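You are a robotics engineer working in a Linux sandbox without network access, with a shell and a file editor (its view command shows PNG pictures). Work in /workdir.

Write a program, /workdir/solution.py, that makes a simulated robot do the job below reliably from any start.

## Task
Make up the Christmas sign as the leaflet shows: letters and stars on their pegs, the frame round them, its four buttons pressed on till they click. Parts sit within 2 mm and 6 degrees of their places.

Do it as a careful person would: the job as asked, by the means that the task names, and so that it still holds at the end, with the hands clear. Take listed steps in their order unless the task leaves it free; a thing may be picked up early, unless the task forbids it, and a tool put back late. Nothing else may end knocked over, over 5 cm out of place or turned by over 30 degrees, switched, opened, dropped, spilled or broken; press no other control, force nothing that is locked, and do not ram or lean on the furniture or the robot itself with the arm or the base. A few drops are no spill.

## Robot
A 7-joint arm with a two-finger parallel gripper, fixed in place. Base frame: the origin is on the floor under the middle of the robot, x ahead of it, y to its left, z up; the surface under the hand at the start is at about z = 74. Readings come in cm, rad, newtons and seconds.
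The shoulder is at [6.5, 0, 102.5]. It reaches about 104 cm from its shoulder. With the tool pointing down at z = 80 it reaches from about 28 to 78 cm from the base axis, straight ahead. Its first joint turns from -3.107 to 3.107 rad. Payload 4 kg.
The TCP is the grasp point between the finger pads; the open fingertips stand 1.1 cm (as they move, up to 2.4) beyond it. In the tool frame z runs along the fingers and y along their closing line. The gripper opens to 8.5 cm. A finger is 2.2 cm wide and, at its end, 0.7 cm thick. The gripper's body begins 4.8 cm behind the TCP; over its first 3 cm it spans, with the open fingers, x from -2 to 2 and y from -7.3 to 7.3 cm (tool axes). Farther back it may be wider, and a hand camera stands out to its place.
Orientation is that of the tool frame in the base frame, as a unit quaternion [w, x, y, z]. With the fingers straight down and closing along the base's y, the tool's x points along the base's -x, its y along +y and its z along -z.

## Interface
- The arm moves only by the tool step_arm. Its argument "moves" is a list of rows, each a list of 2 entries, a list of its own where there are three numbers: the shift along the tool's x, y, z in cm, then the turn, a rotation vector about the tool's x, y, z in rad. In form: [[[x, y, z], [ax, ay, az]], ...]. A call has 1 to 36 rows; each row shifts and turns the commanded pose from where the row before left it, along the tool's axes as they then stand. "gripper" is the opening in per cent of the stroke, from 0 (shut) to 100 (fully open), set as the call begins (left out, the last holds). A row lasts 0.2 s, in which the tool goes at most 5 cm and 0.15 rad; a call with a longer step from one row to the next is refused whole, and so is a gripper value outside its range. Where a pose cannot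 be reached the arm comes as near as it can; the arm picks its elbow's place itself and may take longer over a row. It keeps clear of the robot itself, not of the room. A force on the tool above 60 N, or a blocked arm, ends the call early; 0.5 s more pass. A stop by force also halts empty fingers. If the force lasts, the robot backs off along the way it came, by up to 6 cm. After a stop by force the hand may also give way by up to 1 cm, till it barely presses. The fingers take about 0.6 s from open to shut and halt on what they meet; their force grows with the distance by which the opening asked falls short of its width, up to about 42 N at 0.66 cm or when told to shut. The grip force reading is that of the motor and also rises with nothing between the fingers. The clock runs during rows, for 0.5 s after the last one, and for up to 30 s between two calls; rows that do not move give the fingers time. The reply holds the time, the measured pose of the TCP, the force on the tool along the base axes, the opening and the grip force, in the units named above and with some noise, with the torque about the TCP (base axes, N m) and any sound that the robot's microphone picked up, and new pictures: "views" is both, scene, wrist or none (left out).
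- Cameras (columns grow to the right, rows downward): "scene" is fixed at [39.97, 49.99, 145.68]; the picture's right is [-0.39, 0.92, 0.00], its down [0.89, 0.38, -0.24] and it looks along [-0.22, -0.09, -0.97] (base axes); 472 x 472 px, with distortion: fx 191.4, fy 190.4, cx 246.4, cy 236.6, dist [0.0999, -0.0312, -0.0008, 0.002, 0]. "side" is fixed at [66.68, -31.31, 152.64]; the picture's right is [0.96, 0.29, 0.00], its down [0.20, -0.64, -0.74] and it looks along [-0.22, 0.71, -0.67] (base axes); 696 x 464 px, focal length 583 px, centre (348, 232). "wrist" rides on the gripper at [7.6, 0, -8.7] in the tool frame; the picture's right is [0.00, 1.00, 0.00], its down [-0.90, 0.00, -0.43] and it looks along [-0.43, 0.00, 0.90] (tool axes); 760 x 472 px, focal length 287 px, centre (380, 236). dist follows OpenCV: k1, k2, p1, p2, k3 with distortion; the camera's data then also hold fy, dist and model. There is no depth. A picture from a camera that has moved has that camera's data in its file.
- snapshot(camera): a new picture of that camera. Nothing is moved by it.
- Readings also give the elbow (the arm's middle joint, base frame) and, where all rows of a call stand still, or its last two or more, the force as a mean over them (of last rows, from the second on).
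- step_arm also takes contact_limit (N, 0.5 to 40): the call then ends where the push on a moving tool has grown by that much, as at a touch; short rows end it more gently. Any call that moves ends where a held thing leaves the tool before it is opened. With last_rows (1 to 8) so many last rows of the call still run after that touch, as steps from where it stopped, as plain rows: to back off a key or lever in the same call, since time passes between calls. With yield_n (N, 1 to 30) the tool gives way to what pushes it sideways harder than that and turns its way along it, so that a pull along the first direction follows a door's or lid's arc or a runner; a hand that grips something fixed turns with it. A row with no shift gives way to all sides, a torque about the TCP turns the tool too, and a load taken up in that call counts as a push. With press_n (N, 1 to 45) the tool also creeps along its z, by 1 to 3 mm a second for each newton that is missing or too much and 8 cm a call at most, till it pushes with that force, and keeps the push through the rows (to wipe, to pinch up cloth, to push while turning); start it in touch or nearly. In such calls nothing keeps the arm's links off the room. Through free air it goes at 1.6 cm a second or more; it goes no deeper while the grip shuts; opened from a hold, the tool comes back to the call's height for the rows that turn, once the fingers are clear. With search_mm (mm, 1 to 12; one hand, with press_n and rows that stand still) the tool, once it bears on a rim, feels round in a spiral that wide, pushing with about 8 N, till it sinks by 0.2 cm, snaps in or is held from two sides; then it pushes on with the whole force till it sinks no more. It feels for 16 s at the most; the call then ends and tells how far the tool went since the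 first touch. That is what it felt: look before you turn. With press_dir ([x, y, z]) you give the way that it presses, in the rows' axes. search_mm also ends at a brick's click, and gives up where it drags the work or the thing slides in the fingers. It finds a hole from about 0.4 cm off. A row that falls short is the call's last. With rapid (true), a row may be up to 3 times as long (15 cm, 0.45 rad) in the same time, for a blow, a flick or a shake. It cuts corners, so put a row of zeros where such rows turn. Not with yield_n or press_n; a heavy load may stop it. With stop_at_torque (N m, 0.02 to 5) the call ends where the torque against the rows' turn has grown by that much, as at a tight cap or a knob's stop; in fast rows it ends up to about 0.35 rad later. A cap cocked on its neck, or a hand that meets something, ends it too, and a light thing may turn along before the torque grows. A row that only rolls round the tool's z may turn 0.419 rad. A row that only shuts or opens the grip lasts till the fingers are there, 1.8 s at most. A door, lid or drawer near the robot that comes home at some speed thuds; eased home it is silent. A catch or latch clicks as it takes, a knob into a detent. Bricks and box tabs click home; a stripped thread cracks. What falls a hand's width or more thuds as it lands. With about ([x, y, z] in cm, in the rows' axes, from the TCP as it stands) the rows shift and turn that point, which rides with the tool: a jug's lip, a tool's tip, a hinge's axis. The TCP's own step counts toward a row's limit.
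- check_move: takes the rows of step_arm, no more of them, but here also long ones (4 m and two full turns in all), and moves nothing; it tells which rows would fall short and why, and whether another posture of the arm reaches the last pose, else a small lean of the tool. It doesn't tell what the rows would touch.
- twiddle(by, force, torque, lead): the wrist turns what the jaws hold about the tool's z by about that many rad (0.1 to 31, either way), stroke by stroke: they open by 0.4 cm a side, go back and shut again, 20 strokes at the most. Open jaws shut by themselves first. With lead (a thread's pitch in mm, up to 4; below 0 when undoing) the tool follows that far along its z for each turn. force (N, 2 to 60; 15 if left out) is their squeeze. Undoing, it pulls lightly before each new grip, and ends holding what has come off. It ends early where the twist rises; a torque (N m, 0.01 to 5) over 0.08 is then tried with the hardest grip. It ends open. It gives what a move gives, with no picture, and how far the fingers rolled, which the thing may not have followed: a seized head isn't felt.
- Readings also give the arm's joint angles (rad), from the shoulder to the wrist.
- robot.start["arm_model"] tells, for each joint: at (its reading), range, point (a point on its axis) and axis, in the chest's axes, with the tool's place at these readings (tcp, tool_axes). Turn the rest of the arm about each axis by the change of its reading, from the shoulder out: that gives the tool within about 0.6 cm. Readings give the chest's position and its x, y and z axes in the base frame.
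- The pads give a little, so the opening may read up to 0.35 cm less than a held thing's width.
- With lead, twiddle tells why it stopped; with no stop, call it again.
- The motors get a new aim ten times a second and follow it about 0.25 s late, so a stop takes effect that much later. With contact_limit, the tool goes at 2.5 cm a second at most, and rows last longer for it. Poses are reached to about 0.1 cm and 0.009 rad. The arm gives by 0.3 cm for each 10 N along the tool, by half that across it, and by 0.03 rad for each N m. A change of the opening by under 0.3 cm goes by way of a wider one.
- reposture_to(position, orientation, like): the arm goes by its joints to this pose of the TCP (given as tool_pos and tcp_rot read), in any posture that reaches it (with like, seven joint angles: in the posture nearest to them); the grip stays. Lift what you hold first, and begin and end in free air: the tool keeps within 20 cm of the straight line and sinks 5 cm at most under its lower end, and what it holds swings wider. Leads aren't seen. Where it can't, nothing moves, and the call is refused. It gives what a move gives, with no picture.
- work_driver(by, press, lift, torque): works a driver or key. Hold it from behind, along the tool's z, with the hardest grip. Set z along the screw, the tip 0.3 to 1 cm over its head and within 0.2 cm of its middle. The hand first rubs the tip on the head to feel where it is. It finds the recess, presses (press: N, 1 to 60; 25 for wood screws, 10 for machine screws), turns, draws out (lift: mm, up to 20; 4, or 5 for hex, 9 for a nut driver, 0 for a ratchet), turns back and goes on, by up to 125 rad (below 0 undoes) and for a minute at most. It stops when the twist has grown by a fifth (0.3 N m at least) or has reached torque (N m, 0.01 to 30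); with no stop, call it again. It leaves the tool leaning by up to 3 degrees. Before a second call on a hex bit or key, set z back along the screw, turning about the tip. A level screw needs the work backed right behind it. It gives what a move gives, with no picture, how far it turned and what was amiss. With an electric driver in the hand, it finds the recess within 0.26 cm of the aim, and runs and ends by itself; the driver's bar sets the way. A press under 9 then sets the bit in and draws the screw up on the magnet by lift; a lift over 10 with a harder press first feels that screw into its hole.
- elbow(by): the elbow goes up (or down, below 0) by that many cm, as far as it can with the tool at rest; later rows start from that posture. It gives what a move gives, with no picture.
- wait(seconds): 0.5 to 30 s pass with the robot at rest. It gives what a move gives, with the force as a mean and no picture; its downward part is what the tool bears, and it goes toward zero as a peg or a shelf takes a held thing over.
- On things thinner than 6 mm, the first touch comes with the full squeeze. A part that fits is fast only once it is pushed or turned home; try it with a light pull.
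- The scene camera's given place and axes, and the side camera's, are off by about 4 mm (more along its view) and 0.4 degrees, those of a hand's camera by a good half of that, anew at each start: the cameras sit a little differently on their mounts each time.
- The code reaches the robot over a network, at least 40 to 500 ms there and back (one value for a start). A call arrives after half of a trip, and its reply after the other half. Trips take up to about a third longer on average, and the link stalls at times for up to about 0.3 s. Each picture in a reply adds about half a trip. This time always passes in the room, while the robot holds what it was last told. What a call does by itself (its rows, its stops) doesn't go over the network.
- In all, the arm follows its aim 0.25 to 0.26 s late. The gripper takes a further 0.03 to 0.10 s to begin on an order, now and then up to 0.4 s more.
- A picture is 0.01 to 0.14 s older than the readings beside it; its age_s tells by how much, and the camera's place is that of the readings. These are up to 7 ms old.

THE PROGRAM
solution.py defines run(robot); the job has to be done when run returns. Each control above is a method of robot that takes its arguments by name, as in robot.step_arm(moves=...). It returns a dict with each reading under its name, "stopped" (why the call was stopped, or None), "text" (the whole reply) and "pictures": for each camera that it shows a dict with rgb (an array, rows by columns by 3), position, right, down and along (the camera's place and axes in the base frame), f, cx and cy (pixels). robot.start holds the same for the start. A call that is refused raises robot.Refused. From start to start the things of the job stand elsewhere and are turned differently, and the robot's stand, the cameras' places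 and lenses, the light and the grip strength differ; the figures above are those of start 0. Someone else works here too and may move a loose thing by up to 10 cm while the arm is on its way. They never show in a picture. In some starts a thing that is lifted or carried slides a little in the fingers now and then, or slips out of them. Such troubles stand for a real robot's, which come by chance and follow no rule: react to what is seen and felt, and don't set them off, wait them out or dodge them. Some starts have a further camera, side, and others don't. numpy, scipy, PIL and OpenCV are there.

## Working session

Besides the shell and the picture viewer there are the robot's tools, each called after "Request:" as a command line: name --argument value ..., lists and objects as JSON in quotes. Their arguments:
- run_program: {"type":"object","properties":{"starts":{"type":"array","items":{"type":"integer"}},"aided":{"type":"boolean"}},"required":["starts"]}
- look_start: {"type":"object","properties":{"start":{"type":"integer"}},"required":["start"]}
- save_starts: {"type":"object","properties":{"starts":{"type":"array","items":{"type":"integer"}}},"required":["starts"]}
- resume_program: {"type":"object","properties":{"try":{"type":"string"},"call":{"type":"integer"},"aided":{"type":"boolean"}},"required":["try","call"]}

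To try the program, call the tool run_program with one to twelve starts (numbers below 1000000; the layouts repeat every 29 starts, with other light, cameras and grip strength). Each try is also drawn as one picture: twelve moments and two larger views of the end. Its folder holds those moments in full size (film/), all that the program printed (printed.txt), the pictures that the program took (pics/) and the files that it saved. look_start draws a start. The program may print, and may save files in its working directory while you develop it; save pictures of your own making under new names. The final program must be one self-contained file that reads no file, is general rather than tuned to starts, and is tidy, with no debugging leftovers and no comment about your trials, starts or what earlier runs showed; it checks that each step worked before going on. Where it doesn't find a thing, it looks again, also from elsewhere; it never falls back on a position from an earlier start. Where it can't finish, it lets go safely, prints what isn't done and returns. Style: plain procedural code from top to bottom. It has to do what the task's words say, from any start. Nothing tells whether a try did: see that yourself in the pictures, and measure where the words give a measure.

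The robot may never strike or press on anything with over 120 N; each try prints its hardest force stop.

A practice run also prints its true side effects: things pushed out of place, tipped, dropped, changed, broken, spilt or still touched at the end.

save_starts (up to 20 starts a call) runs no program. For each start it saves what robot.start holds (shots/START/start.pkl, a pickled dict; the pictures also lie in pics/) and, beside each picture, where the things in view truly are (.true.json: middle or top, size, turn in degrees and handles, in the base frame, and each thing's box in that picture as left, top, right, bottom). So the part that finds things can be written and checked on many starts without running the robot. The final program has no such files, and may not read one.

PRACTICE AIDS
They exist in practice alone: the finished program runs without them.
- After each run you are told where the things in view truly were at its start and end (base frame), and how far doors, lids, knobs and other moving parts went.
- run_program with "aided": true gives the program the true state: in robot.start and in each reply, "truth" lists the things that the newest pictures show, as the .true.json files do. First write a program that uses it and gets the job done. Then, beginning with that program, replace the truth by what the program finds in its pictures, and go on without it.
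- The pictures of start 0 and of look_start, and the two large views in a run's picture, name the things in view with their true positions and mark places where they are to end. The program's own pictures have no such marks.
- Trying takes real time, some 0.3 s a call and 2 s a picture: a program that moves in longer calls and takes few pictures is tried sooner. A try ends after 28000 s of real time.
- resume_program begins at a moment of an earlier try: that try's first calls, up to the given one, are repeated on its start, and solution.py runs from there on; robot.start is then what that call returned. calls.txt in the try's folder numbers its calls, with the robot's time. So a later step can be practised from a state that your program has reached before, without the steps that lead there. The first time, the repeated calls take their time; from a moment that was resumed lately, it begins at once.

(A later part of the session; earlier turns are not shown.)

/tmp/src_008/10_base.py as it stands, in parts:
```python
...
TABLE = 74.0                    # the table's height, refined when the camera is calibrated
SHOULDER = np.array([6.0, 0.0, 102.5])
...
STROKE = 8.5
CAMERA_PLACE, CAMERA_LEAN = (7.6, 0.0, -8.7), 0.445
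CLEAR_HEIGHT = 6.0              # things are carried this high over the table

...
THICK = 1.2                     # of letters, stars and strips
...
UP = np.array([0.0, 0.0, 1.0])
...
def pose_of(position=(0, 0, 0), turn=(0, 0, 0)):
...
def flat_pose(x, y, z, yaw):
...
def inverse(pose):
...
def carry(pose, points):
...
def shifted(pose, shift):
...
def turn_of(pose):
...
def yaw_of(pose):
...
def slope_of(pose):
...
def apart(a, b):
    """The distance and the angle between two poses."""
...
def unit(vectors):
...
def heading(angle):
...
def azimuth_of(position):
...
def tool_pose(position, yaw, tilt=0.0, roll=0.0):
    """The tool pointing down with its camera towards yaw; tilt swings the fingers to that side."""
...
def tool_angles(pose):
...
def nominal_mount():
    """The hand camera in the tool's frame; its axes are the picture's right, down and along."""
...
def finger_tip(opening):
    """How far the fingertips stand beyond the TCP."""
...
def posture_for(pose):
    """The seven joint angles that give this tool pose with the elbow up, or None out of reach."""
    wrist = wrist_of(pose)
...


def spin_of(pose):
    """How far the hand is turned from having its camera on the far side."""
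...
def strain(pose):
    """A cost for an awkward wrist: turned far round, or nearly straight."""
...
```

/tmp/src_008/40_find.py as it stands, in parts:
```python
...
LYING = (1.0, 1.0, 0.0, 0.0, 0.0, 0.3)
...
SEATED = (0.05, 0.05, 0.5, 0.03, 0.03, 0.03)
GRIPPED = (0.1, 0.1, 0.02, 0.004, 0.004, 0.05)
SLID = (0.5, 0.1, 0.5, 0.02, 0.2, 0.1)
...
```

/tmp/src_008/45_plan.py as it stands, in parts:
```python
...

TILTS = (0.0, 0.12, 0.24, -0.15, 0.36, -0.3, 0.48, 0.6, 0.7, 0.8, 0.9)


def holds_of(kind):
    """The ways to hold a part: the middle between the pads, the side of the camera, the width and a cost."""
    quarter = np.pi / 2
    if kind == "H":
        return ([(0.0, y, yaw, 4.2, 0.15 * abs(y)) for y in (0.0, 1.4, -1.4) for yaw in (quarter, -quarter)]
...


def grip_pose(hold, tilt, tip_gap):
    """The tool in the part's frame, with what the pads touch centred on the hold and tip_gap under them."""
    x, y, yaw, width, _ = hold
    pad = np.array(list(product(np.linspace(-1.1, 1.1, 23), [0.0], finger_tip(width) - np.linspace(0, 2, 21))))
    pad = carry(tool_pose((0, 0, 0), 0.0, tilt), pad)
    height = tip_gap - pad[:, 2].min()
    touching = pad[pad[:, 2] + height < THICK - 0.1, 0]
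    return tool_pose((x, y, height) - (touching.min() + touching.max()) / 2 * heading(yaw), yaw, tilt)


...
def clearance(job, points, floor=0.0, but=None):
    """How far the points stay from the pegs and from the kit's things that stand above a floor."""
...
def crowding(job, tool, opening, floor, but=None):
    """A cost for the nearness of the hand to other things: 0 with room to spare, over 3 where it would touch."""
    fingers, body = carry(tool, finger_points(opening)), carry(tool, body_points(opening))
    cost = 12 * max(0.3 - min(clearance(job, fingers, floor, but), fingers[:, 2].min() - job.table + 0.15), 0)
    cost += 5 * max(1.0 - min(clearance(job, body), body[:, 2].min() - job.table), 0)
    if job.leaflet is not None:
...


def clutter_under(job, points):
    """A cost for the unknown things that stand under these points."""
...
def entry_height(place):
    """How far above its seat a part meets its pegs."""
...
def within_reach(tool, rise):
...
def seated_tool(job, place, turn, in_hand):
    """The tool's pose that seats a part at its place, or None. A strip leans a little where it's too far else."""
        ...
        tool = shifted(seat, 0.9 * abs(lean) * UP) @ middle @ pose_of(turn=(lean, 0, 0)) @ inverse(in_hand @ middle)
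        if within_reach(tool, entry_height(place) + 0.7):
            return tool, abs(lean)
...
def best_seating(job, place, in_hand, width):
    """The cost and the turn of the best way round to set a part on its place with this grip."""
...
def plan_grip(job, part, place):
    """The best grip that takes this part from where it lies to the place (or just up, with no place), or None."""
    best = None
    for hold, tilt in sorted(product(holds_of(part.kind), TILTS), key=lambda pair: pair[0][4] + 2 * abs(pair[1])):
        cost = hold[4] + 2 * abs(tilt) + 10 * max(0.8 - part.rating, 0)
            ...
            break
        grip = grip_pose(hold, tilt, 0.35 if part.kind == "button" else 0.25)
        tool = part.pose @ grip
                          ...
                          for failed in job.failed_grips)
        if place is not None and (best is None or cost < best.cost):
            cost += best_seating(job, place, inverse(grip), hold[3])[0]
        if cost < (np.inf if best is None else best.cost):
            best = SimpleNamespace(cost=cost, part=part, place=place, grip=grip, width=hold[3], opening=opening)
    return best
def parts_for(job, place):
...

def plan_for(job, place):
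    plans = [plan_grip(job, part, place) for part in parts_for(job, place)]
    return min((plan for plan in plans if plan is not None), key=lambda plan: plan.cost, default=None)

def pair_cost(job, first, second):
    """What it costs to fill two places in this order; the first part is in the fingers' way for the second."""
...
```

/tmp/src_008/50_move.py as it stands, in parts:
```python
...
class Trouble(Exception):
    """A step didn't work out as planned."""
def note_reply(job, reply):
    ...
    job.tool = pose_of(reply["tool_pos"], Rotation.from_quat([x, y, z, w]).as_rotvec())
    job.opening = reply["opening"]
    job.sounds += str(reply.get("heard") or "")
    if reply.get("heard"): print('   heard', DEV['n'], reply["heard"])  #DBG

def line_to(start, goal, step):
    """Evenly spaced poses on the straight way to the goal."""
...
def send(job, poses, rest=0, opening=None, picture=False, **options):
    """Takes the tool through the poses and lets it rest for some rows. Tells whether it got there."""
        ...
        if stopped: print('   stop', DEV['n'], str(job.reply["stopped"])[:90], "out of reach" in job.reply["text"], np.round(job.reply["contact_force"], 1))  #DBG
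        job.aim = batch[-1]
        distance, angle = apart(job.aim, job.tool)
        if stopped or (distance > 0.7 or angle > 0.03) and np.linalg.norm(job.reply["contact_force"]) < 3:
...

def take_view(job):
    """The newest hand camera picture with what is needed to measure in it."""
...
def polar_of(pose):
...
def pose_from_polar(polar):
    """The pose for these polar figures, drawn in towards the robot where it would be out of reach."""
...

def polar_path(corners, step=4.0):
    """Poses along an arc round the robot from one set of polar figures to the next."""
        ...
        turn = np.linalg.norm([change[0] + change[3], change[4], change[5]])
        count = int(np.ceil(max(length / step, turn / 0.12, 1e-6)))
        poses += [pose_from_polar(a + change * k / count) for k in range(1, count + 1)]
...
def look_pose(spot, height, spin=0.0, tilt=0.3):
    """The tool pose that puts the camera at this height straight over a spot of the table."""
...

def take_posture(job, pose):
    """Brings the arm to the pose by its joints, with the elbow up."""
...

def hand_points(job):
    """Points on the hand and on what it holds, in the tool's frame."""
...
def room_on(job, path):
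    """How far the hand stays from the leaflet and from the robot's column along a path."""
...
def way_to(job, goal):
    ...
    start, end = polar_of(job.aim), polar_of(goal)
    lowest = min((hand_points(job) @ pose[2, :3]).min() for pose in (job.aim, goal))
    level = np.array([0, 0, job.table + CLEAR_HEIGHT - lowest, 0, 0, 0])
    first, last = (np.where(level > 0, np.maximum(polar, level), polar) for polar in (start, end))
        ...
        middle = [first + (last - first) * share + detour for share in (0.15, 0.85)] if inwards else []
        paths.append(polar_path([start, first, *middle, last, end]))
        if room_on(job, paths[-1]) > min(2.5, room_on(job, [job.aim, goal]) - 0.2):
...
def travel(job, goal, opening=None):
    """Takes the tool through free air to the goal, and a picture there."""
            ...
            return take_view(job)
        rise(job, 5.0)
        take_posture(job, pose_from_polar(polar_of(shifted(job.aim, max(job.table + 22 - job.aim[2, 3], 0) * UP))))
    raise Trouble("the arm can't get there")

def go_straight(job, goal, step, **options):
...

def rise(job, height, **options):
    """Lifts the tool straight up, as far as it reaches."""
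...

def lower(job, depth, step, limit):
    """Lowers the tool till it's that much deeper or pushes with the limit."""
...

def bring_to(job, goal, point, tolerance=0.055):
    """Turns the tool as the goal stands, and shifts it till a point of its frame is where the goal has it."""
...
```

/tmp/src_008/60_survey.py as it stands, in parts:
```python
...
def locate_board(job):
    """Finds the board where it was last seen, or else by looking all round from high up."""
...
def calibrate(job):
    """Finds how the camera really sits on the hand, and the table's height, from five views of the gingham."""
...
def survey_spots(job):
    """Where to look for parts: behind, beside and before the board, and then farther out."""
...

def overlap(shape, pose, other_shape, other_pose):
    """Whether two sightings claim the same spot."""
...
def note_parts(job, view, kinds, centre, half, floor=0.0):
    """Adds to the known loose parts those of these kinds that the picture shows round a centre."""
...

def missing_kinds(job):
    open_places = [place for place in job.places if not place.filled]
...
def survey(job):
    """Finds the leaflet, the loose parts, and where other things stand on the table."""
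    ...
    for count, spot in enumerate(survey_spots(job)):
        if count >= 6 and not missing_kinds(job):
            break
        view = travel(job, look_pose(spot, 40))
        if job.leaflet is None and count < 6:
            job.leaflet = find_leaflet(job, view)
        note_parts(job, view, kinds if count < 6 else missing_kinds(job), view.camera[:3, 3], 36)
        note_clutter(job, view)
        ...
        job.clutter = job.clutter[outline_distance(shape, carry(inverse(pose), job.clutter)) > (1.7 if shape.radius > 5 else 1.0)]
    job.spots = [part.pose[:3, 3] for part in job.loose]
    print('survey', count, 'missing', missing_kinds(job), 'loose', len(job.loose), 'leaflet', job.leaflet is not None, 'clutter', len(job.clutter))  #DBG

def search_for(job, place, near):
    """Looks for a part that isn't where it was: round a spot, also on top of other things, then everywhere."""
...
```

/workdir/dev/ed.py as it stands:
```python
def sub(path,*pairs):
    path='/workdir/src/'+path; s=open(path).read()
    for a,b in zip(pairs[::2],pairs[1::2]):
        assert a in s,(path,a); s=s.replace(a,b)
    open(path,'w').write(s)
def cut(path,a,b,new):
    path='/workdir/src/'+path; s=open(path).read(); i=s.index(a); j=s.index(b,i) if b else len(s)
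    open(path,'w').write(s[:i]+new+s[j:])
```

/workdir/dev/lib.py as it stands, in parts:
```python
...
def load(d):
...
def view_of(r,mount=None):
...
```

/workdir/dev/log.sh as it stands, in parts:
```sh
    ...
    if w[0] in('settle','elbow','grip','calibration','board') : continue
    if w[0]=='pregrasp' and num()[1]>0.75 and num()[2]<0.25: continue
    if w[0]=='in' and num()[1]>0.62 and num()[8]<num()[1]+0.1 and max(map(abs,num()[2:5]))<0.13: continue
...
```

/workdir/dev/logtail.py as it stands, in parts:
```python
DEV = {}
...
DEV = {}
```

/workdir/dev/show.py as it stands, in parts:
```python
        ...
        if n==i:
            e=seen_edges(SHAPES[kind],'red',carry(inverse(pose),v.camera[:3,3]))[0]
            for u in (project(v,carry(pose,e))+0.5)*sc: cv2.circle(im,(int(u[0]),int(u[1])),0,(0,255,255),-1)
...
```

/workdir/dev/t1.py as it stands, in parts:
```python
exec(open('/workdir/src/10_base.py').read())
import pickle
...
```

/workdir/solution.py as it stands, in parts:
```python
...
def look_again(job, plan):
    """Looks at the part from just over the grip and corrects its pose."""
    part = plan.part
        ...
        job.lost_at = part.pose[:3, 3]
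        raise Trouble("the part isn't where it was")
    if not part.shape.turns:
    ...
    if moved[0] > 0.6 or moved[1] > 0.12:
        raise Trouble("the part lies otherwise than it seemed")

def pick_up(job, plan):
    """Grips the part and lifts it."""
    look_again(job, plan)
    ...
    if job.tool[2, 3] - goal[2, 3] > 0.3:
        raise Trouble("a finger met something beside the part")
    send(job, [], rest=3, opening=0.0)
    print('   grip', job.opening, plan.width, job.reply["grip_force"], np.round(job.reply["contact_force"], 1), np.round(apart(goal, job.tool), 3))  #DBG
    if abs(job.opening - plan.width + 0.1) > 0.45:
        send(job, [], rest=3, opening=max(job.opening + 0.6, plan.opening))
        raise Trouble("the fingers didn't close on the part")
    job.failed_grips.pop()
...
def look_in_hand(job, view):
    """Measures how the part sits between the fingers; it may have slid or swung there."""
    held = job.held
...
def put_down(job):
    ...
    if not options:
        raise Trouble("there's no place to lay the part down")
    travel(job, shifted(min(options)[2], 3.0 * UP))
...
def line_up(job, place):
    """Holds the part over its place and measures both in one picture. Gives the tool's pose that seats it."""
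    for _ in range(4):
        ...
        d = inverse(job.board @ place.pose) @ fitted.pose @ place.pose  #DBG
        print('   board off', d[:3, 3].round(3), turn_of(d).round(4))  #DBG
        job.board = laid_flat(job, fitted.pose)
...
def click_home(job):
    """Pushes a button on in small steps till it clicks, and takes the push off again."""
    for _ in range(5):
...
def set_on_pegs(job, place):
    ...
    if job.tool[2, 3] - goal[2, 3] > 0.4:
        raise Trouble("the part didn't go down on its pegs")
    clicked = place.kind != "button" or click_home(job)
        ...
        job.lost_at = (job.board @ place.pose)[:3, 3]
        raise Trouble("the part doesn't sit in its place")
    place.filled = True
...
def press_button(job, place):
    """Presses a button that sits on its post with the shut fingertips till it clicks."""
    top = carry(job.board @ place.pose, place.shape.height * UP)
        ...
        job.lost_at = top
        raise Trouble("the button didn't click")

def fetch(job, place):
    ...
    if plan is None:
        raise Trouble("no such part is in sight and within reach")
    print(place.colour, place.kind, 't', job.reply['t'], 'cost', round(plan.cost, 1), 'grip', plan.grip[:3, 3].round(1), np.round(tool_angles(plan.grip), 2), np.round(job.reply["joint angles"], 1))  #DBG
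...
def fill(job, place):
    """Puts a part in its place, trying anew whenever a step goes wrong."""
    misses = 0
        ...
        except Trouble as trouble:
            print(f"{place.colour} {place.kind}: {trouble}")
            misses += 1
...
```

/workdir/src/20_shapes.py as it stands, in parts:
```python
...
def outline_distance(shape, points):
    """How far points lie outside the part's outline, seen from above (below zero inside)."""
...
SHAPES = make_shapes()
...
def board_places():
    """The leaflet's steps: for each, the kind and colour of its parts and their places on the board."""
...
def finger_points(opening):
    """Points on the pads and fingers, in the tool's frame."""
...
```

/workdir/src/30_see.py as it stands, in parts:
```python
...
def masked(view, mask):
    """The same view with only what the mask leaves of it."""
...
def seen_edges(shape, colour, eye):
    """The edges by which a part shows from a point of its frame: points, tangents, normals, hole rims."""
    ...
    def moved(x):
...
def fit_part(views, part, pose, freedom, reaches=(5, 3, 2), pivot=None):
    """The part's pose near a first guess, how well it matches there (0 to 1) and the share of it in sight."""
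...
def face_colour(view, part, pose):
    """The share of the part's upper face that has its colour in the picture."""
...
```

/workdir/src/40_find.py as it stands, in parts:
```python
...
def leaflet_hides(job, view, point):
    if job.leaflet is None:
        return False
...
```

```bash
cd /workdir/dev && cat > /tmp/e2.py <<'P'
from ed import *
sub('10_base.py','CLEAR_HEIGHT = 6.0 ','CLEAR_HEIGHT = 5.5 ')
# ---- planning
sub('45_plan.py',
'def holds_of(kind):','def holds_of(part):',
'''    quarter = np.pi / 2
    if kind == "H":''','''    kind, quarter = part.kind, np.pi / 2
    if part.shape.righting is not None:
        offsets, width = ((0.0,), 1.6) if kind == "button" else ((0.0, 2.5, -2.5, 5.0, -5.0), THICK)
        return [(x, 0.0, yaw, width, 0.1 * abs(x)) for x in offsets for yaw in (0.0, np.pi)]
    if kind == "H":''',
'''def grip_pose(hold, tilt, tip_gap):
    """The tool in the part's frame, with what the pads touch centred on the hold and tip_gap under them."""
    x, y, yaw, width, _ = hold
''','''def grip_pose(part, hold, tilt):
    """The tool in the part's frame, with what the pads touch centred on the hold."""
    x, y, yaw, width, _ = hold
    if part.shape.righting is None:
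        tip_gap = 0.35 if part.kind == "button" else 0.25
    else:
        tip_gap = 0.25 if part.kind == "button" else 1.05
''',
'touching = pad[pad[:, 2] + height < THICK - 0.1, 0]','touching = pad[pad[:, 2] + height < max(THICK - 0.1, tip_gap + 0.7), 0]',
'''    cost = 12 * max(0.3 - min(clearance(job, fingers, floor, but), fingers[:, 2].min() - job.table + 0.15), 0)
''','''    room = clearance(job, fingers, floor, but)
    cost = 12 * max(0.3 - min(room, fingers[:, 2].min() - job.table + 0.15), 0) + 0.8 * max(0.7 - room, 0)
''',
'within_reach(tool, entry_height(place) + 0.7)','within_reach(tool, entry_height(place) + HOVER)',
'''TILTS = (0.0, 0.12, 0.24, -0.15, 0.36, -0.3, 0.48, 0.6, 0.7, 0.8, 0.9)
''','''TILTS = (0.0, 0.12, 0.24, -0.15, 0.36, -0.3, 0.48, 0.6, 0.7, 0.8, 0.9)
HOVER = 0.9                     # a part is measured this high over its pegs
''',
'product(holds_of(part.kind), TILTS)','product(holds_of(part), TILTS)',
'grip = grip_pose(hold, tilt, 0.35 if part.kind == "button" else 0.25)','grip = grip_pose(part, hold, tilt)',
'''        if place is not None and (best is None or cost < best.cost):
''','''        if part.shape.righting is not None:
            cost += 2 if -0.56 < tool_angles(part.shape.righting @ grip)[1] < 0.92 else 8
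        elif place is not None and (best is None or cost < best.cost):
''',
'''def plan_for(job, place):
    plans = [plan_grip(job, part, place) for part in parts_for(job, place)]
''','''def plan_for(job, place, just_up=False):
    plans = [plan_grip(job, part, None if just_up else place) for part in parts_for(job, place)]
''',
'cost=cost, part=part, place=place, grip','cost=cost, part=part, grip')
# ---- moving
sub('50_move.py',
'''    job.opening = reply["opening"]
''','''    job.opening = reply["opening"]
    job.force = np.array(reply.get("mean force", reply["contact_force"]))
''')
cut('50_move.py','        job.aim = batch[-1]\n','def take_view(','''        follow_aim(job, batch)
        if job.held is not None and job.opening < 0.4:
            job.lost_at, job.held = carry(job.tool, job.held.in_hand[:3, 3]), None
            raise Trouble("the part slipped out of the fingers")
        if stopped:
            return False
    return True


def follow_aim(job, poses):
    """Keeps track of the commanded pose, which the rows start from and the readings don't tell."""
    stopped = job.reply["stopped"] or ""
    if "on the row's line" in stopped:
        way = [pose for a, b in zip([job.aim] + poses, poses) for pose in line_to(a, b, 0.03)]
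        job.aim = min(way, key=lambda pose: np.linalg.norm((pose - job.tool)[:3, 3]))
    else:
        job.aim = job.tool.copy() if stopped else poses[-1]
    distance, angle = apart(job.aim, job.tool)
    if np.linalg.norm(job.force) < 2.5 and np.linalg.norm(job.reply["torque"]) < 0.15:
        if angle > 0.016 or distance > 0.5: print('   resync', DEV['n'], round(distance, 2), round(angle, 3))  #DBG
        if angle > 0.016:
            job.aim = job.tool.copy()
        elif distance > 0.25:
            job.aim = shifted(job.aim, (job.tool - job.aim)[:3, 3] * (1 - 0.25 / distance))


''')
sub('50_move.py','def polar_path(corners, step=4.0):','def polar_path(corners, step):',
'turn / 0.12, 1e-6','turn / (0.03 * step), 1e-6')
cut('50_move.py','def take_posture(','def hand_points(','''def take_posture(job, poses):
    """Brings the arm by its joints to the first of the poses that it finds a way to, with the elbow up."""
    for pose in filter(reachable, poses):
        x, y, z, w = Rotation.from_matrix(pose[:3, :3]).as_quat()
        try:
            note_reply(job, job.robot.reposture_to(position=pose[:3, 3].tolist(), orientation=[w, x, y, z],
                                                   like=[float(angle) for angle in posture_for(pose)]))
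        except job.robot.Refused:
            print('   refused')  #DBG
            continue
        job.aim = pose if apart(pose, job.tool)[0] < 0.5 else job.tool.copy()
        return


def unwind(job):
    """Lifts the hand over everything on the table and takes an easy posture there."""
    rise(job, max(job.table + 34 - job.aim[2, 3], 0), step=4.0)
    azimuth = np.clip(azimuth_of(job.tool[:3, 3]), -2.4, 2.4)
    take_posture(job, [tool_pose(SHOULDER + radius * heading(azimuth + turn) + 6 * UP, azimuth + turn + spin, 0.3)
                       for spin in (0.0, 0.8, -0.8) for radius, turn in ((45, 0.0), (53, 0.15), (38, -0.15))])


''')
sub('50_move.py',
'paths.append(polar_path([start, first, *middle, last, end]))','paths.append(polar_path([start, first, *middle, last, end], 4.0 if job.held is None else 2.2))',
'''    lowest = min((hand_points(job) @ pose[2, :3]).min() for pose in (job.aim, goal))
''','''    if apart(job.aim, goal)[0] < 4.0 and np.linalg.norm((goal - job.aim)[:2, 3]) < 0.8 and apart(job.aim, goal)[1] < 0.1:
        return line_to(job.aim, goal, 1.5)
    lowest = min((hand_points(job) @ pose[2, :3]).min() for pose in (job.aim, goal))
''',
'''        rise(job, 5.0)
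        take_posture(job, pose_from_polar(polar_of(shifted(job.aim, max(job.table + 22 - job.aim[2, 3], 0) * UP))))
''','''        unwind(job)
''')
cut('50_move.py','def rise(','def lower(','''def rise(job, height, way=UP, step=1.0, **options):
    """Lifts the tool along a straight way, as far as it reaches."""
    return go_straight(job, pose_from_polar(polar_of(shifted(job.aim, height * way))), step, **options)


''')
cut('50_move.py','def bring_to(',None,'''def step_to(job, goal, point, step=1.0, **options):
    """Turns the tool as the goal stands and puts a point of its frame where the goal has it, allowing for
    what the arm is off by now. Gives what the point is off by afterwards."""
    go_straight(job, shifted(goal, carry(job.aim, point) - carry(job.tool, point)), step, rest=2, **options)
    return carry(job.tool, point) - carry(goal, point)


def settle_at(job, goal, point, tolerance=0.07):
    """Steps to the goal through free air till the point is there."""
    for _ in range(4):
        gap = step_to(job, goal, point, contact_limit=8)
        print('   settle', np.abs(gap[:2]).max().round(3), gap[2].round(2))  #DBG
        if job.reply["stopped"]:
            raise Trouble("the hand met something")
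        if np.linalg.norm(gap * (1, 1, 0.6)) < tolerance:
            return


''')
# ---- looking round
cut('60_survey.py','def overlap(','def missing_kinds(','''def note_parts(job, view, kinds):
    """Adds to the known loose parts those of these kinds that the picture shows."""
    for kind, colour in kinds:
        part = SimpleNamespace(kind=kind, colour=colour, shape=SHAPES[kind], fresh=False)
        for match, pose in find_parts(job, view, part):
            rating = match - 0.001 * np.linalg.norm(pose[:3, 3] - view.camera[:3, 3])
            rivals = [known for known in job.loose if known.colour == colour
                      and overlap(part.shape, pose, known.shape, known.pose)]
            if all(known.rating < rating for known in rivals):
                job.loose = [known for known in job.loose if not any(known is rival for rival in rivals)]
                job.loose.append(SimpleNamespace(**vars(part), pose=pose, rating=rating))


''')
sub('60_survey.py',
'if count >= 6 and not missing_kinds(job):','if count >= 6 and not missing_kinds(job) and job.leaflet is not None:',
'if job.leaflet is None and count < 6:','if job.leaflet is None:',
'missing_kinds(job), view.camera[:3, 3], 36)','missing_kinds(job))',
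'job.spots = [part.pose[:3, 3] for part in job.loose]','job.spots = [part.pose for part in job.loose]')
cut('60_survey.py','def search_for(',None,'''def close_views(job, spot, radius):
    """Two pictures of a spot from different sides."""
    views = []
    for spin in sorted((-0.9, 0.9), key=lambda spin: abs(spin - spin_of(job.aim))):
        poses = [look_pose(spot - 0.25 * height * heading(azimuth_of(spot) + spin), height, spin, 0.45)
                 for height in np.arange(21 + radius, 43, 3.0)]
        views.append(travel(job, next((pose for pose in poses if room_on(job, [pose]) > 2.5), poses[-1]), STROKE))
    return views


def look_closely(job, place, spot):
    """Looks for a further part for this place round a spot, and notes it."""
    DEV['tag'] = 'search'  #DBG
    views = close_views(job, spot, place.shape.radius)
    if outline_distance(SHAPES["board"], carry(inverse(job.board), spot)) < 5:
        check_board(job, views)
    part = find_stray(job, views, place, spot, 14)
    if part is not None: print('   found', DEV['n'], part.shape.righting is not None and part.shape.height, part.pose[:3, 3].round(2), round(slope_of(part.pose), 2), round(part.rating, 2))  #DBG
    if part is not None: DEV.setdefault('fits', []).extend([(DEV['n'], part.shape, part.pose, 0), (DEV['n'] - 1, part.shape, part.pose, 0)])  #DBG
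    if part is not None and part.rating > 0.6:
        job.loose.append(part)
        return True
    return False


def check_board(job, views):
    """Corrects the board's pose by these pictures, or finds it anew if it has been moved."""
    fits = [fitted for fitted in (fit_board(job, view, job.board) for view in views) if fitted is not None]
    if fits:
        job.board = laid_flat(job, max(fits, key=lambda fitted: fitted.edges.good.sum()).pose)
    else:
        locate_board(job)


def search_for(job, place, near):
    """Looks for a part that isn't where it was: first round a spot, then all over the table."""
    if near is not None and look_closely(job, place, near):
        return
    middle = job.board[:3, 3] if near is None else near
    for spot in sorted(survey_spots(job), key=lambda spot: np.linalg.norm(spot - middle)):
        view = travel(job, look_pose(spot, 40), STROKE)
        part = find_stray(job, [view], place, view.camera[:3, 3], 30)
        if part is not None and look_closely(job, place, part.pose[:3, 3]):
            return


''')
P
PYTHONPATH=. python3 /tmp/e2.py
cat > /workdir/src/70_work.py <<'P'
# ---------------------------------------------------------------- picking up and laying down

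def forget(job, part):
    job.loose = [other for other in job.loose if other is not part]


def lose(job, part, why):
    forget(job, part)
    job.lost_at = part.pose[:3, 3]
    raise Trouble(why)


def look_again(job, plan):
    """Looks at the part from just over the grip and corrects its pose."""
    part = plan.part
    DEV['tag'] = 'pregrasp'  #DBG
    view = travel(job, pose_from_polar(polar_of(shifted(part.pose @ plan.grip, 3.5 * UP))), plan.opening)
    pose, match, _ = fit_part([view], part, part.pose, LYING, (10, 6, 3, 2))
    print('   pregrasp', DEV['n'], round(match, 2), np.round(apart(pose, part.pose), 3))  #DBG
    DEV.setdefault('fits', []).append((DEV['n'], part.shape, pose, 0))  #DBG
    fresh, part.fresh = part.fresh, False
    if match < 0.62:
        if fresh and face_colour(view, part, part.pose) > 0.7:
            return
        lose(job, part, "the part isn't where it was")
    if not part.shape.turns:
        pose = pose @ flat_pose(0, 0, 0, yaw_of(inverse(pose) @ part.pose))
    moved, part.pose = apart(pose, part.pose), pose
    if moved[0] > 0.6 or moved[1] > 0.2:
        raise Trouble("the part lies otherwise than it seemed")


def pick_up(job, plan):
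    """Grips the part and lifts it."""
    look_again(job, plan)
    part, goal = plan.part, plan.part.pose @ plan.grip
    job.failed_grips.append(goal)
    settle_at(job, shifted(goal, 1.8 * UP), (0, 0, 0), tolerance=0.12)
    if step_to(job, goal, (0, 0, 0), 0.45, contact_limit=6)[2] > 0.3:
        raise Trouble("a finger met something beside the part")
    send(job, [], rest=3, opening=0.0)
    print('   grip', job.opening, plan.width, job.reply["grip_force"], np.round(job.force, 1), np.round(apart(goal, job.tool), 3))  #DBG
    if abs(job.opening - plan.width + 0.1) > 0.45:
        send(job, [], rest=3, opening=max(job.opening + 0.6, plan.opening))
        lose(job, part, "the fingers didn't close on the part")
    job.failed_grips.pop()
    forget(job, part)
    in_hand = inverse(plan.grip)
    in_hand[::2, 3] = (inverse(job.tool) @ part.pose)[::2, 3]
    job.held = SimpleNamespace(kind=part.kind, colour=part.colour, shape=part.shape, in_hand=in_hand,
                               sure=slope_of(part.pose) < 0.01, misses=0)
    rise(job, 2.5)
    if 'after_pick' in DEV: DEV['after_pick'](job)  #DBG


def look_in_hand(job, view):
    """Measures how the part sits between the fingers; it may have slid or swung there."""
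    held, view = job.held, masked(view, view.in_picture)
    upright = inverse(tool_pose((0, 0, 0), 0, tool_angles(view.tool)[1]))
    pivot, guess = view.tool @ pose_of((0, 0, finger_tip(job.opening) - 0.5)) @ upright, view.tool @ held.in_hand
    pose, match, _ = fit_part([view], held, guess, GRIPPED, (6, 3, 2), pivot)
    starts = [pose]
    if match < 0.8:
        slides = product(np.arange(-1.5, 1.6, 0.15), np.arange(-1.2, 0.7, 0.2), np.arange(-0.6, 0.61, 0.1))
        poses = pivot @ np.array([pose_of((x, 0, z), (0, swing, 0)) for x, z, swing in slides]) @ inverse(pivot) @ guess
        edges = seen_edges(held.shape, held.colour, carry(inverse(guess), view.camera[:3, 3]))
        starts += list(best_guesses(view, edges, held.colour, poses, 0.12, 3))
    slid, slid_match, _ = max((fit_part([view], held, start, SLID, (6, 3, 2), pivot) for start in starts),
                              key=lambda fit: fit[1])
    d = inverse(guess) @ pose; e = inverse(guess) @ slid  #DBG
    print('   in hand', DEV['n'], round(match, 2), d[:3, 3].round(2), turn_of(d).round(3), '| free', round(slid_match, 2), e[:3, 3].round(2), turn_of(e).round(3))  #DBG
    if slid_match > match + 0.1 or not held.sure:
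        pose, match = slid, slid_match
    DEV.setdefault('fits', []).append((DEV['n'], held.shape, pose, 0))  #DBG
    if match > 0.4:
        held.in_hand, held.sure = inverse(view.tool) @ pose, True
    return match > 0.4


def let_go(job, play, way):
    """Opens the fingers by some play and draws them off along a way."""
    job.held = None
    send(job, [], rest=3, opening=job.opening + play)
    rise(job, 3.0, way, rest=2, picture=True)


def put_down(job):
    """Lays the held part on a free spot of the table, well within reach; one that had tipped over is set up."""
    held, options = job.held, []
    lies = [(0.0, np.eye(4))] if held.shape.righting is None else [(0.0, held.shape.righting), (8.0, np.eye(4))]
    spots = job.spots + [shifted(a, (b - a)[:3, 3] / 2) for a, b in zip(job.spots, job.spots[3:])]
    for spot, yaw, (cost, lie) in product(spots, np.arange(12) * np.pi / 6, lies):
        pose = spot @ flat_pose(0, 0, 0, yaw) @ lie
        tool, hull = pose @ inverse(held.in_hand), carry(pose, held.shape.hull[::3])
        lift = job.table - min(hull[:, 2].min(), carry(tool, finger_points(job.opening + 0.5))[:, 2].min() - 0.1)
        tool = shifted(tool, lift * UP)
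        if within_reach(tool, 3.5):
            cost += 2 * max(2.5 - clearance(job, hull), 0) + strain(tool) + clutter_under(job, hull)
            cost += 0.05 * abs(np.linalg.norm((spot[:3, 3] - SHOULDER)[:2]) - 55)
            if not options or cost < min(options)[0]:
                options.append((cost + crowding(job, tool, job.opening + 0.5, 0.0), len(options), tool))
    if not options:
        raise Trouble("there's no place to lay the part down")
    goal = min(options)[2]
    print('   put down', DEV['n'], round(min(options)[0], 1), goal[:3, 3].round(1), np.round(tool_angles(goal), 2))  #DBG
    travel(job, shifted(goal, 3.0 * UP))
    step_to(job, goal, (0, 0, 0), 0.3, contact_limit=4)
    job.lost_at = carry(job.tool, held.in_hand[:3, 3])
    let_go(job, 0.5, -job.tool[:3, 2])


# ---------------------------------------------------------------- mounting

# Where a hole is tried beside the measured place after each miss.
FEELING = 0.11 * np.array([(0, 0, 0), (0, 0, 0), (1, 0, 0), (-1, 0, 0), (0, 1, 0), (0, -1, 0)])


def line_up(job, place):
    """Holds the part over its place and measures both in one picture. Gives the tool's pose that seats it."""
    for _ in range(4):
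        cost, turn = best_seating(job, place, job.held.in_hand, job.opening)
        if cost > 8:
            return None
        goal = seated_tool(job, place, turn, job.held.in_hand)[0]
        DEV['tag'] = 'hover'  #DBG
        view = travel(job, shifted(goal, (entry_height(place) + HOVER) * UP))
        if not look_in_hand(job, view):
            return None
        fitted = fit_board(job, view, job.board)
        if fitted is None:
            rise(job, 3.0)
            locate_board(job)
            continue
        d = inverse(job.board @ place.pose) @ fitted.pose @ place.pose  #DBG
        print('   board off', d[:3, 3].round(3), turn_of(d).round(4))  #DBG
        job.board = laid_flat(job, fitted.pose)
        seat = seated_tool(job, place, turn, job.held.in_hand)[0]
        if seat is not None and apart(seat, goal)[0] < 0.6 and apart(seat, goal)[1] < 0.07:
            return seat
    return None


def miss(job, why):
    job.held.misses += 1
    raise Trouble(why)


def poke(job, goal, point):
    """One step down that puts a hole on its peg. Tells how hard the part then bears on something, less what
    friction explains."""
    gap = step_to(job, goal, point)
    print('   poke', DEV['n'], gap.round(2), job.force.round(1), np.round(job.reply["torque"], 2))  #DBG
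    return job.force[2] - 0.5 * np.linalg.norm(job.force[:2])


def thread_strip(job, goal, entry):
    """Gets a strip's two holes on their posts, the one farther from the hand first. Further down, each end
    in turn is eased past the strip that lies under it."""
    holes = carry(job.held.in_hand, np.c_[job.held.shape.holes, [0.0, 0.0]])
    near, far = sorted(holes, key=np.linalg.norm)
    way = carry(goal, near) - carry(goal, far)

    def slanted(far_height, near_height, along=0.0):
        slant = pose_of(carry(goal, far), (near_height - far_height) * np.cross(way, UP) / (way @ way))
        return shifted(slant @ pose_of(-carry(goal, far)) @ goal, far_height * UP + along * unit(way))

    def load_on_far_end():
        twist = 100 * np.array(job.reply["torque"]) - np.cross(job.tool[:3, :3] @ near, job.force)
        return twist @ np.cross(UP, way) / (way @ way)

    settle_at(job, slanted(entry + 0.3, entry + 1.2), far)
    unloaded = load_on_far_end()
    poke(job, slanted(entry - 0.45, entry + 0.45), far)
    print('   far end', round(load_on_far_end() - unloaded, 2), round(np.linalg.norm(job.force[:2]), 1))  #DBG
    if load_on_far_end() - unloaded > 0.7 + 0.4 * np.linalg.norm(job.force[:2]):
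        miss(job, "the strip's far end missed its post")
    step_to(job, slanted(entry - 0.6, entry + 0.3), near)
    if poke(job, slanted(entry - 0.75, entry - 0.35), near) > 3:
        miss(job, "the strip's near end missed its post")
    if job.held.shape.tab[1] > 0:
        step_to(job, slanted(0.25, 0.85, 0.13), near, 0.3, contact_limit=12)
        print('   ledge', job.force.round(1), round(load_on_far_end() - unloaded, 2))  #DBG
        step_to(job, slanted(0.2, 0.8, -0.13), near)
        poke(job, slanted(0.15, 0.3, -0.13), near)
    step_to(job, goal, near, 0.35, contact_limit=10)
    print('   far end at last', round(load_on_far_end() - unloaded, 2), job.force.round(1))  #DBG


def click_home(job):
    """Pushes a button on in small steps till it clicks, and takes the push off again."""
    for _ in range(5):
        if "snap" in job.sounds or job.force[2] > 22 or not lower(job, 0.2, 0.1, 15):
            break
    print('   click', repr(job.sounds), np.round(job.force, 1))  #DBG
    if job.force[2] > 4:
        rise(job, 0.03 * job.force[2])


def clicked(job):
    return "snap" in job.sounds.split("pop")[-1]


def set_on_pegs(job, place, goal):
    """Lowers the held part onto its pegs, lets go, and makes sure that it sits."""
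    goal = shifted(goal, job.tool[:3, :3] @ FEELING[job.held.misses] * (1, 1, 0))
    entry, middle = entry_height(place), job.held.in_hand[:3, 3]
    DEV['tag'] = 'insert'  #DBG
    job.sounds = ""
    if place.kind.endswith("strip"):
        thread_strip(job, goal, entry)
    else:
        settle_at(job, shifted(goal, (entry + 0.27) * UP), middle)
        if poke(job, shifted(goal, (entry - 0.35) * UP), middle) > 3:
            miss(job, "the part missed its pegs")
        step_to(job, goal, middle, 0.25, contact_limit=10)
    print('   insert', not job.reply["stopped"], (job.tool - goal)[:3, 3].round(2), np.round(job.force, 1), np.round(job.reply["torque"], 2), job.opening)  #DBG
    if job.tool[2, 3] - goal[2, 3] > (0.55 if place.kind == "button" else 0.33):
        miss(job, "the part didn't go down on its pegs")
    if place.kind == "button":
        click_home(job)
    DEV['tag'] = 'verify'  #DBG
    let_go(job, 0.7, UP)
    if not (sits(job, [take_view(job)], place) or clicked(job) or inspect(job, place)):
        job.lost_at = (job.board @ place.pose)[:3, 3]
        raise Trouble("the part doesn't sit in its place")
    if place.kind == "button" and not clicked(job):
        press_button(job, place)


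def sits(job, views, place):
    """Whether the pictures show the part seated in its place."""
    seat = job.board @ place.pose
    pose, match, _ = fit_part(views, place, seat, SEATED, (6, 3, 2))
    d = inverse(seat) @ pose  #DBG
    print('   verify', DEV['n'], round(match, 2), d[:3, 3].round(2), turn_of(d).round(3))  #DBG
    DEV.setdefault('fits', []).append((DEV['n'], place.shape, pose, 0))  #DBG
    return match > 0.55 and np.abs(carry(pose, place.shape.face) - carry(seat, place.shape.face)).max() < 0.4


def inspect(job, place):
    """Takes a second look at a place, from two sides."""
    views = close_views(job, (job.board @ place.pose)[:3, 3], place.shape.radius)
    check_board(job, views)
    return sits(job, views, place)


def press_button(job, place):
    """Presses a button that sits on its post with the shut fingertips till it clicks."""
    top = carry(job.board @ place.pose, place.shape.height * UP)
    poses = [tool_pose((0, 0, 0), azimuth_of(top), tilt) for tilt in (0.0, 0.1, 0.2, 0.3)]
    poses = [shifted(pose, top - carry(pose, (0, 0, finger_tip(0.0)))) for pose in poses]
    goal = next((pose for pose in poses if within_reach(pose, 2.5)), poses[-1])
    travel(job, shifted(goal, 2.5 * UP), 0.0)
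    settle_at(job, shifted(goal, 1.2 * UP), (0, 0, 0), tolerance=0.12)
    lower(job, 1.3, 0.15, 12)
    click_home(job)
    rise(job, 3.0)
    if not clicked(job):
        job.lost_at = top
        raise Trouble("the button didn't click")


# ---------------------------------------------------------------- the job

ATTEMPTS = 20


def fetch(job, place):
    """Finds a part for the place and picks it up; where no grip will seat it, any grip is taken."""
    if job.lost_at is not None or not parts_for(job, place):
        near, job.lost_at = job.lost_at, None
        search_for(job, place, near)
    plan = plan_for(job, place) or plan_for(job, place, just_up=True)
    if plan is None:
        job.vain_searches += 1
        raise Trouble("no such part is in sight and within reach")
    print(place.colour, place.kind, 't', job.reply['t'], 'cost', round(plan.cost, 1), 'grip', plan.grip[:3, 3].round(1), np.round(tool_angles(plan.grip), 2), np.round(job.reply["joint angles"], 1))  #DBG
    pick_up(job, plan)


def fill(job, place):
    """Puts a part in its place, trying anew whenever a step goes wrong."""
    job.vain_searches = 0
    for _ in range(ATTEMPTS):
        try:
            if job.held is None:
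                fetch(job, place)
            fit_to_mount = job.held.shape.righting is None and job.held.misses < len(FEELING)
            goal = line_up(job, place) if fit_to_mount else None
            if goal is None:
                put_down(job)
                continue
            set_on_pegs(job, place, goal)
            place.filled = True
            return
        except Trouble as trouble:
            print(f"{place.colour} {place.kind}: {trouble}")
            back_off(job)
        if job.vain_searches == 2:
            break
    raise Trouble(f"The {place.colour} {place.kind} could not be mounted.")


def back_off(job):
    """Takes the hand, with what it holds, straight up off the pegs."""
    try:
        if job.tool[2, 3] < job.table + 10:
            rise(job, 2.4)
    except Trouble as trouble:
        print(trouble)


def check_sign(job):
    """Looks the finished sign over and gives the places whose parts don't sit."""
    DEV['tag'] = 'final'  #DBG
    views = close_views(job, job.board[:3, 3], 12)
    check_board(job, views)
    return [place for place in job.places if not sits(job, views, place) and not inspect(job, place)]


def make_sign(job, steps):
    if abs(job.reply["joint angles"][2]) > 0.6 or abs(spin_of(job.tool)) > 2.3:
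        unwind(job)
    rise(job, max(TABLE + 33 - job.aim[2, 3], 0), step=4.0, opening=STROKE)
    calibrate(job)
    survey(job)
    for step in steps:
        if step[0].kind == "H" and pair_cost(job, *step[::-1]) + 0.7 < pair_cost(job, *step):
            step.reverse()
        for place in step:
            fill(job, place)
    for place in check_sign(job):
        place.filled = False


def stand_clear(job):
    """Lays down what is still held and takes the hand up."""
    try:
        if job.held is not None:
            put_down(job)
        rise(job, max(job.table + 20 - job.aim[2, 3], 0), step=3.0)
    except (Trouble, job.robot.Refused) as trouble:
        print(trouble)


def run(robot):
    steps = board_places()
    places = [place for step in steps for place in step]
    job = SimpleNamespace(robot=robot, mount=nominal_mount(), table=TABLE, board=None, leaflet=None, held=None,
                          places=places, loose=[], spots=[], failed_grips=[], lost_at=None, sounds="",
                          peg_tops=np.concatenate([feet + height * UP for feet, height in map(pegs_of, places)]))
    DEV['job'] = job  #DBG
    note_reply(job, robot.start)
    job.aim = job.tool.copy()
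    try:
        make_sign(job, steps)
    except (Trouble, robot.Refused) as trouble:
        print(trouble)
    stand_clear(job)
    undone = [f"{place.colour} {place.kind}" for place in places if not place.filled]
    print("Not done: " + ", ".join(undone) if undone else "The sign is made up.")
P
cd /workdir && ./build.sh && sed -i "s/SHAPES\[kind\],'red'/(SHAPES[kind] if isinstance(kind,str) else kind),'red'/" dev/show.py && cat dev/t7.py
```

```text
1704 solution.py
from t3 import *
from truth import truth
def setup(i):
    T=truth(i); job=newjob(); job.board=tpose([t for t in T if 'board' in t['name']][0]); job.failed_grips=[]; job.clutter=np.zeros((0,3))
    job.loose=[SimpleNamespace(kind=NAMES[t['name']][0],colour=NAMES[t['name']][1],shape=SHAPES[NAMES[t['name']][0]],pose=tpose(t),rating=1,freedom=LYING) for t in T if t['name'] in NAMES]
    job.peg_tops=np.concatenate([pegs_of(p)[0]+pegs_of(p)[1]*UP for p in job.places if p.shape.radius<5])
    return job
if __name__=='__main__':
  for i in range(29):
    job=setup(i); P=job.places; out=[]; t0=time.time()
    for k in (0,2,4):
        if pair_cost(job,P[k+1],P[k])+0.5<pair_cost(job,P[k],P[k+1]): P[k],P[k+1]=P[k+1],P[k]
        for p in P[k:k+2]: p.filled=True
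    for p in P: p.filled=False
    for p in P[:15]:
        pl=plan_for(job,p)
        if pl is None: out.append(p.kind[0]+('NONE' if parts_for(job,p) else '-'))
        else:
            out.append(f'{p.kind[0]}{pl.cost:.1f}'); job.loose.remove(pl.part) if False else None; job.loose=[q for q in job.loose if q is not pl.part]
        p.filled=True
    print(i,*out,f'{time.time()-t0:.0f}s')
```

```bash
cd /workdir/dev && wc -l ../src/* | tail -9 && cat > /tmp/e3.py <<'P'
from ed import *
sub('70_work.py','''def clicked(job):
    return "snap" in job.sounds.split("pop")[-1]


''','','def click_home(job):','''def clicked(job):
    return "snap" in job.sounds.split("pop")[-1]


def click_home(job):''','if "snap" in job.sounds or job.force[2] > 22','if clicked(job) or job.force[2] > 22',
'goal = shifted(goal, job.tool[:3, :3] @ FEELING[job.held.misses] * (1, 1, 0))','goal = shifted(goal, FEELING[job.held.misses])')
P
PYTHONPATH=. python3 /tmp/e3.py; cat t3.py | head -20; cat > t13.py <<'P'
from lib import *
d='008_start15'; L=load(d); D=pickle.load(open(f'/workdir/runs/{d}/dev.pkl','rb')); job=SimpleNamespace(**D['job'])
for p in job.places: p.shape=SHAPES[p.kind]
for p in job.loose: p.shape=SHAPES[p.kind]
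job.held=None
DEV['verbose']=1
place=[p for p in job.places if p.kind=='long strip' and not p.filled][0]
print([(p.kind,p.pose[:3,3].round(1)) for p in job.loose])
for ids in ([163],[163,164],[184,185]):
    t0=time.time(); vs=[view_of(L[i],job.mount) for i in ids]
    p=find_stray(job,vs,place,np.array([35,-45,74.]),14); print(ids,p and (p.shape.height,p.pose[:3,3],yaw_of(p.pose),p.rating),time.time()-t0)
P
python3 t13.py
```

```text
  157 ../src/10_base.py
  182 ../src/20_shapes.py
  225 ../src/30_see.py
  220 ../src/40_find.py
  152 ../src/45_plan.py
  213 ../src/50_move.py
  158 ../src/60_survey.py
  361 ../src/70_work.py
 1668 total
from lib import *
def newjob():
    steps=board_places()
    return SimpleNamespace(table=74.0,board=None,leaflet=None,held=None,places=[p for s in steps for p in s],mount=nominal_mount())
def draw(view,items):
    im=view.rgb.astype(np.uint8).copy(); im[view.clear==0]=im[view.clear==0]//2+np.array([0,0,60],np.uint8)
    for pts,c in items:
        for u in project(view,pts): cv2.circle(im,(int(round(u[0])),int(round(u[1]))),0,c,-1)
    return im
NAMES={'thick red h':('H','red'),'thick red o':('O','red'),'thick green h':('H','green'),'thick green o':('O','green'),'thick white h':('H','white'),'thick white o':('O','white'),'thick star':('star','yellow'),'long frame strip':('long strip','brown'),'short frame strip':('short strip','brown'),'corner button':('button','red')}
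def tpose(t):
    p=flat_pose(*t['centre'][:2],74,np.radians(t['yaw']))
    return p@pose_of((0,-0.23,0)) if 'star' in t['name'] else p
if __name__=='__main__':
  from truth import truth
  ims=[]
  for d in sys.argv[1:]:
    L=[r for r in load(d) if 'wrist' in r]; T=truth(int(d.split('start')[1]))
    job=newjob(); v=view_of(L[1]); t0=time.time()
    b=find_board(job,v,v.camera[:3,3],45); tb=[t for t in T if 'board' in t['name']][0]
[('button', array([  4.6, -30.1,  74. ])), ('button', array([ 12.3, -32.9,  74. ])), ('short strip', array([ 10.4, -49.2,  74. ])), ('button', array([ 48.6, -32.8,  74. ])), ('short strip', array([ 48.5, -52.8,  74. ])), ('button', array([ 53.8, -50.5,  74. ]))]
       1.2 [ 32.3 -35.5  74. ] [ 32.5 -35.2  74. ] 0.03 0.0 0.35 1.0
       1.8 [ 32.3 -35.5  74. ] [ 32.2 -35.5  74. ] 0.03 0.0 0.96 1.0
       1.8 [ 32.3 -35.5  74. ] [ 32.3 -35.5  74. ] -3.11 0.0 0.86 1.0
       1.2 [ 30.2 -35.5  74. ] [ 30.7 -35.3  74. ] 0.03 0.0 0.35 1.0
       1.8 [ 30.2 -35.5  74. ] [ 30.3 -35.6  74. ] 0.03 0.0 0.33 1.0
       1.8 [ 30.2 -35.5  74. ] [ 30.3 -35.6  74. ] -3.11 0.0 0.87 1.0
       1.2 [ 26.4 -31.1  74. ] [ 27.1 -31.3  74. ] 3.05 0.0 0.97 1.0
       1.8 [ 26.4 -31.1  74. ] [ 26.7 -31.4  74. ] 3.06 0.0 0.5 1.0
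       1.8 [ 26.4 -31.1  74. ] [ 26.8 -31.3  74. ] -0.09 0.0 0.33 1.0
       1.2 [ 26.6 -31.9  75.8] [ 26.6 -32.   75.8] 3.05 0.0 0.35 1.0
       1.8 [ 26.6 -31.9  75.8] [ 26.3 -32.1  75.8] 3.05 0.0 0.75 1.0
       1.8 [ 26.6 -31.9  75.8] [ 26.3 -32.1  75.8] -0.09 0.0 0.33 1.0
       1.2 [ 26.6 -32.2  76.6] [ 26.9 -31.3  74.1] 3.03 0.1 0.9 1.0
       1.8 [ 26.6 -32.2  76.6] [ 26.2 -32.3  76.2] 3.05 0.13 0.73 1.0
       1.8 [ 26.6 -32.2  76.6] [ 26.3 -32.1  75.4] -0.11 0.19 0.6 1.0
       1.2 [ 34.1 -35.2  74. ] [ 33.5 -35.2  74. ] 0.03 0.0 0.35 1.0
       1.8 [ 34.1 -35.2  74. ] [ 33.9 -35.5  74. ] 0.03 0.0 0.33 1.0
       1.8 [ 34.1 -35.2  74. ] [ 34.  -35.5  74. ] -3.11 0.0 0.87 1.0
       1.2 [ 34.  -35.5  74.8] [ 33.6 -35.   73.5] 0.04 0.4 0.29 1.0
       1.8 [ 34.  -35.5  74.8] [ 34.1 -35.6  74.6] 0.05 0.08 0.27 1.0
       1.8 [ 34.  -35.5  74.8] [ 34.1 -35.4  74. ] -3.09 0.08 0.81 1.0
[163] (1.2, array([ 27.058, -31.294,  74.005]), np.float64(3.048065181088347), np.float64(0.970873786407767)) 1.7495152950286865
       1.2 [ 32.3 -35.5  74. ] [ 32.4 -35.2  74. ] 0.03 0.0 0.36 1.0
       1.8 [ 32.3 -35.5  74. ] [ 32.1 -35.5  74. ] 0.03 0.0 0.95 1.0
       1.8 [ 32.3 -35.5  74. ] [ 32.3 -35.5  74. ] -3.11 0.0 0.86 1.0
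       1.2 [ 30.2 -35.5  74. ] [ 30.8 -35.3  74. ] 0.03 0.0 0.35 1.0
       1.8 [ 30.2 -35.5  74. ] [ 30.3 -35.6  74. ] 0.03 0.0 0.58 0.99
       1.8 [ 30.2 -35.5  74. ] [ 30.3 -35.6  74. ] -3.11 0.0 0.87 0.99
       1.2 [ 26.4 -31.1  74. ] [ 27.  -31.3  74. ] 3.05 0.0 0.97 1.0
       1.8 [ 26.4 -31.1  74. ] [ 26.7 -31.4  74. ] 3.05 0.0 0.52 1.0
       1.8 [ 26.4 -31.1  74. ] [ 26.7 -31.4  74. ] -0.09 0.0 0.33 1.0
       1.2 [ 26.6 -31.9  75.8] [ 26.5 -32.   75.8] 3.05 0.0 0.37 1.0
       1.8 [ 26.6 -31.9  75.8] [ 26.3 -32.2  75.8] 3.05 0.0 0.53 1.0
       1.8 [ 26.6 -31.9  75.8] [ 26.3 -32.2  75.8] -0.09 0.0 0.33 1.0
       1.2 [ 26.6 -32.2  76.6] [ 27.1 -31.2  74. ] 3.05 0.08 0.89 1.0
       1.8 [ 26.6 -32.2  76.6] [ 26.8 -31.6  74.1] 3.06 0.27 0.76 1.0
       1.8 [ 26.6 -32.2  76.6] [ 26.8 -31.6  74.1] -0.08 0.27 0.27 1.0
       1.2 [ 34.1 -35.2  74. ] [ 33.5 -35.2  74. ] 0.03 0.0 0.35 1.0
       1.8 [ 34.1 -35.2  74. ] [ 33.8 -35.5  74. ] 0.03 0.0 0.33 1.0
       1.8 [ 34.1 -35.2  74. ] [ 34.  -35.5  74. ] -3.11 0.0 0.86 1.0
       1.2 [ 34.  -35.5  74.8] [ 33.9 -35.3  74.5] 0.04 0.43 0.27 1.0
       1.8 [ 34.  -35.5  74.8] [ 33.9 -35.5  74.2] 0.04 0.05 0.27 1.0
       1.8 [ 34.  -35.5  74.8] [ 34.1 -35.5  74.1] -3.1 0.05 0.81 1.0
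[163, 164] (1.2, array([ 27.03 , -31.275,  74.005]), np.float64(3.0457278602921196), np.float64(0.9715412621359223)) 3.305060625076294Traceback (most recent call last):
  File "/workdir/dev/t13.py", line 10, in <module>
    t0=time.time(); vs=[view_of(L[i],job.mount) for i in ids]
                        ~~~~~~~^^^^^^^^^^^^^^^^
  File "/workdir/dev/lib.py", line 12, in view_of
    p=dict(r['wrist']); p['rgb']=rgb(r)
           ~^^^^^^^^^
KeyError: 'wrist'
```

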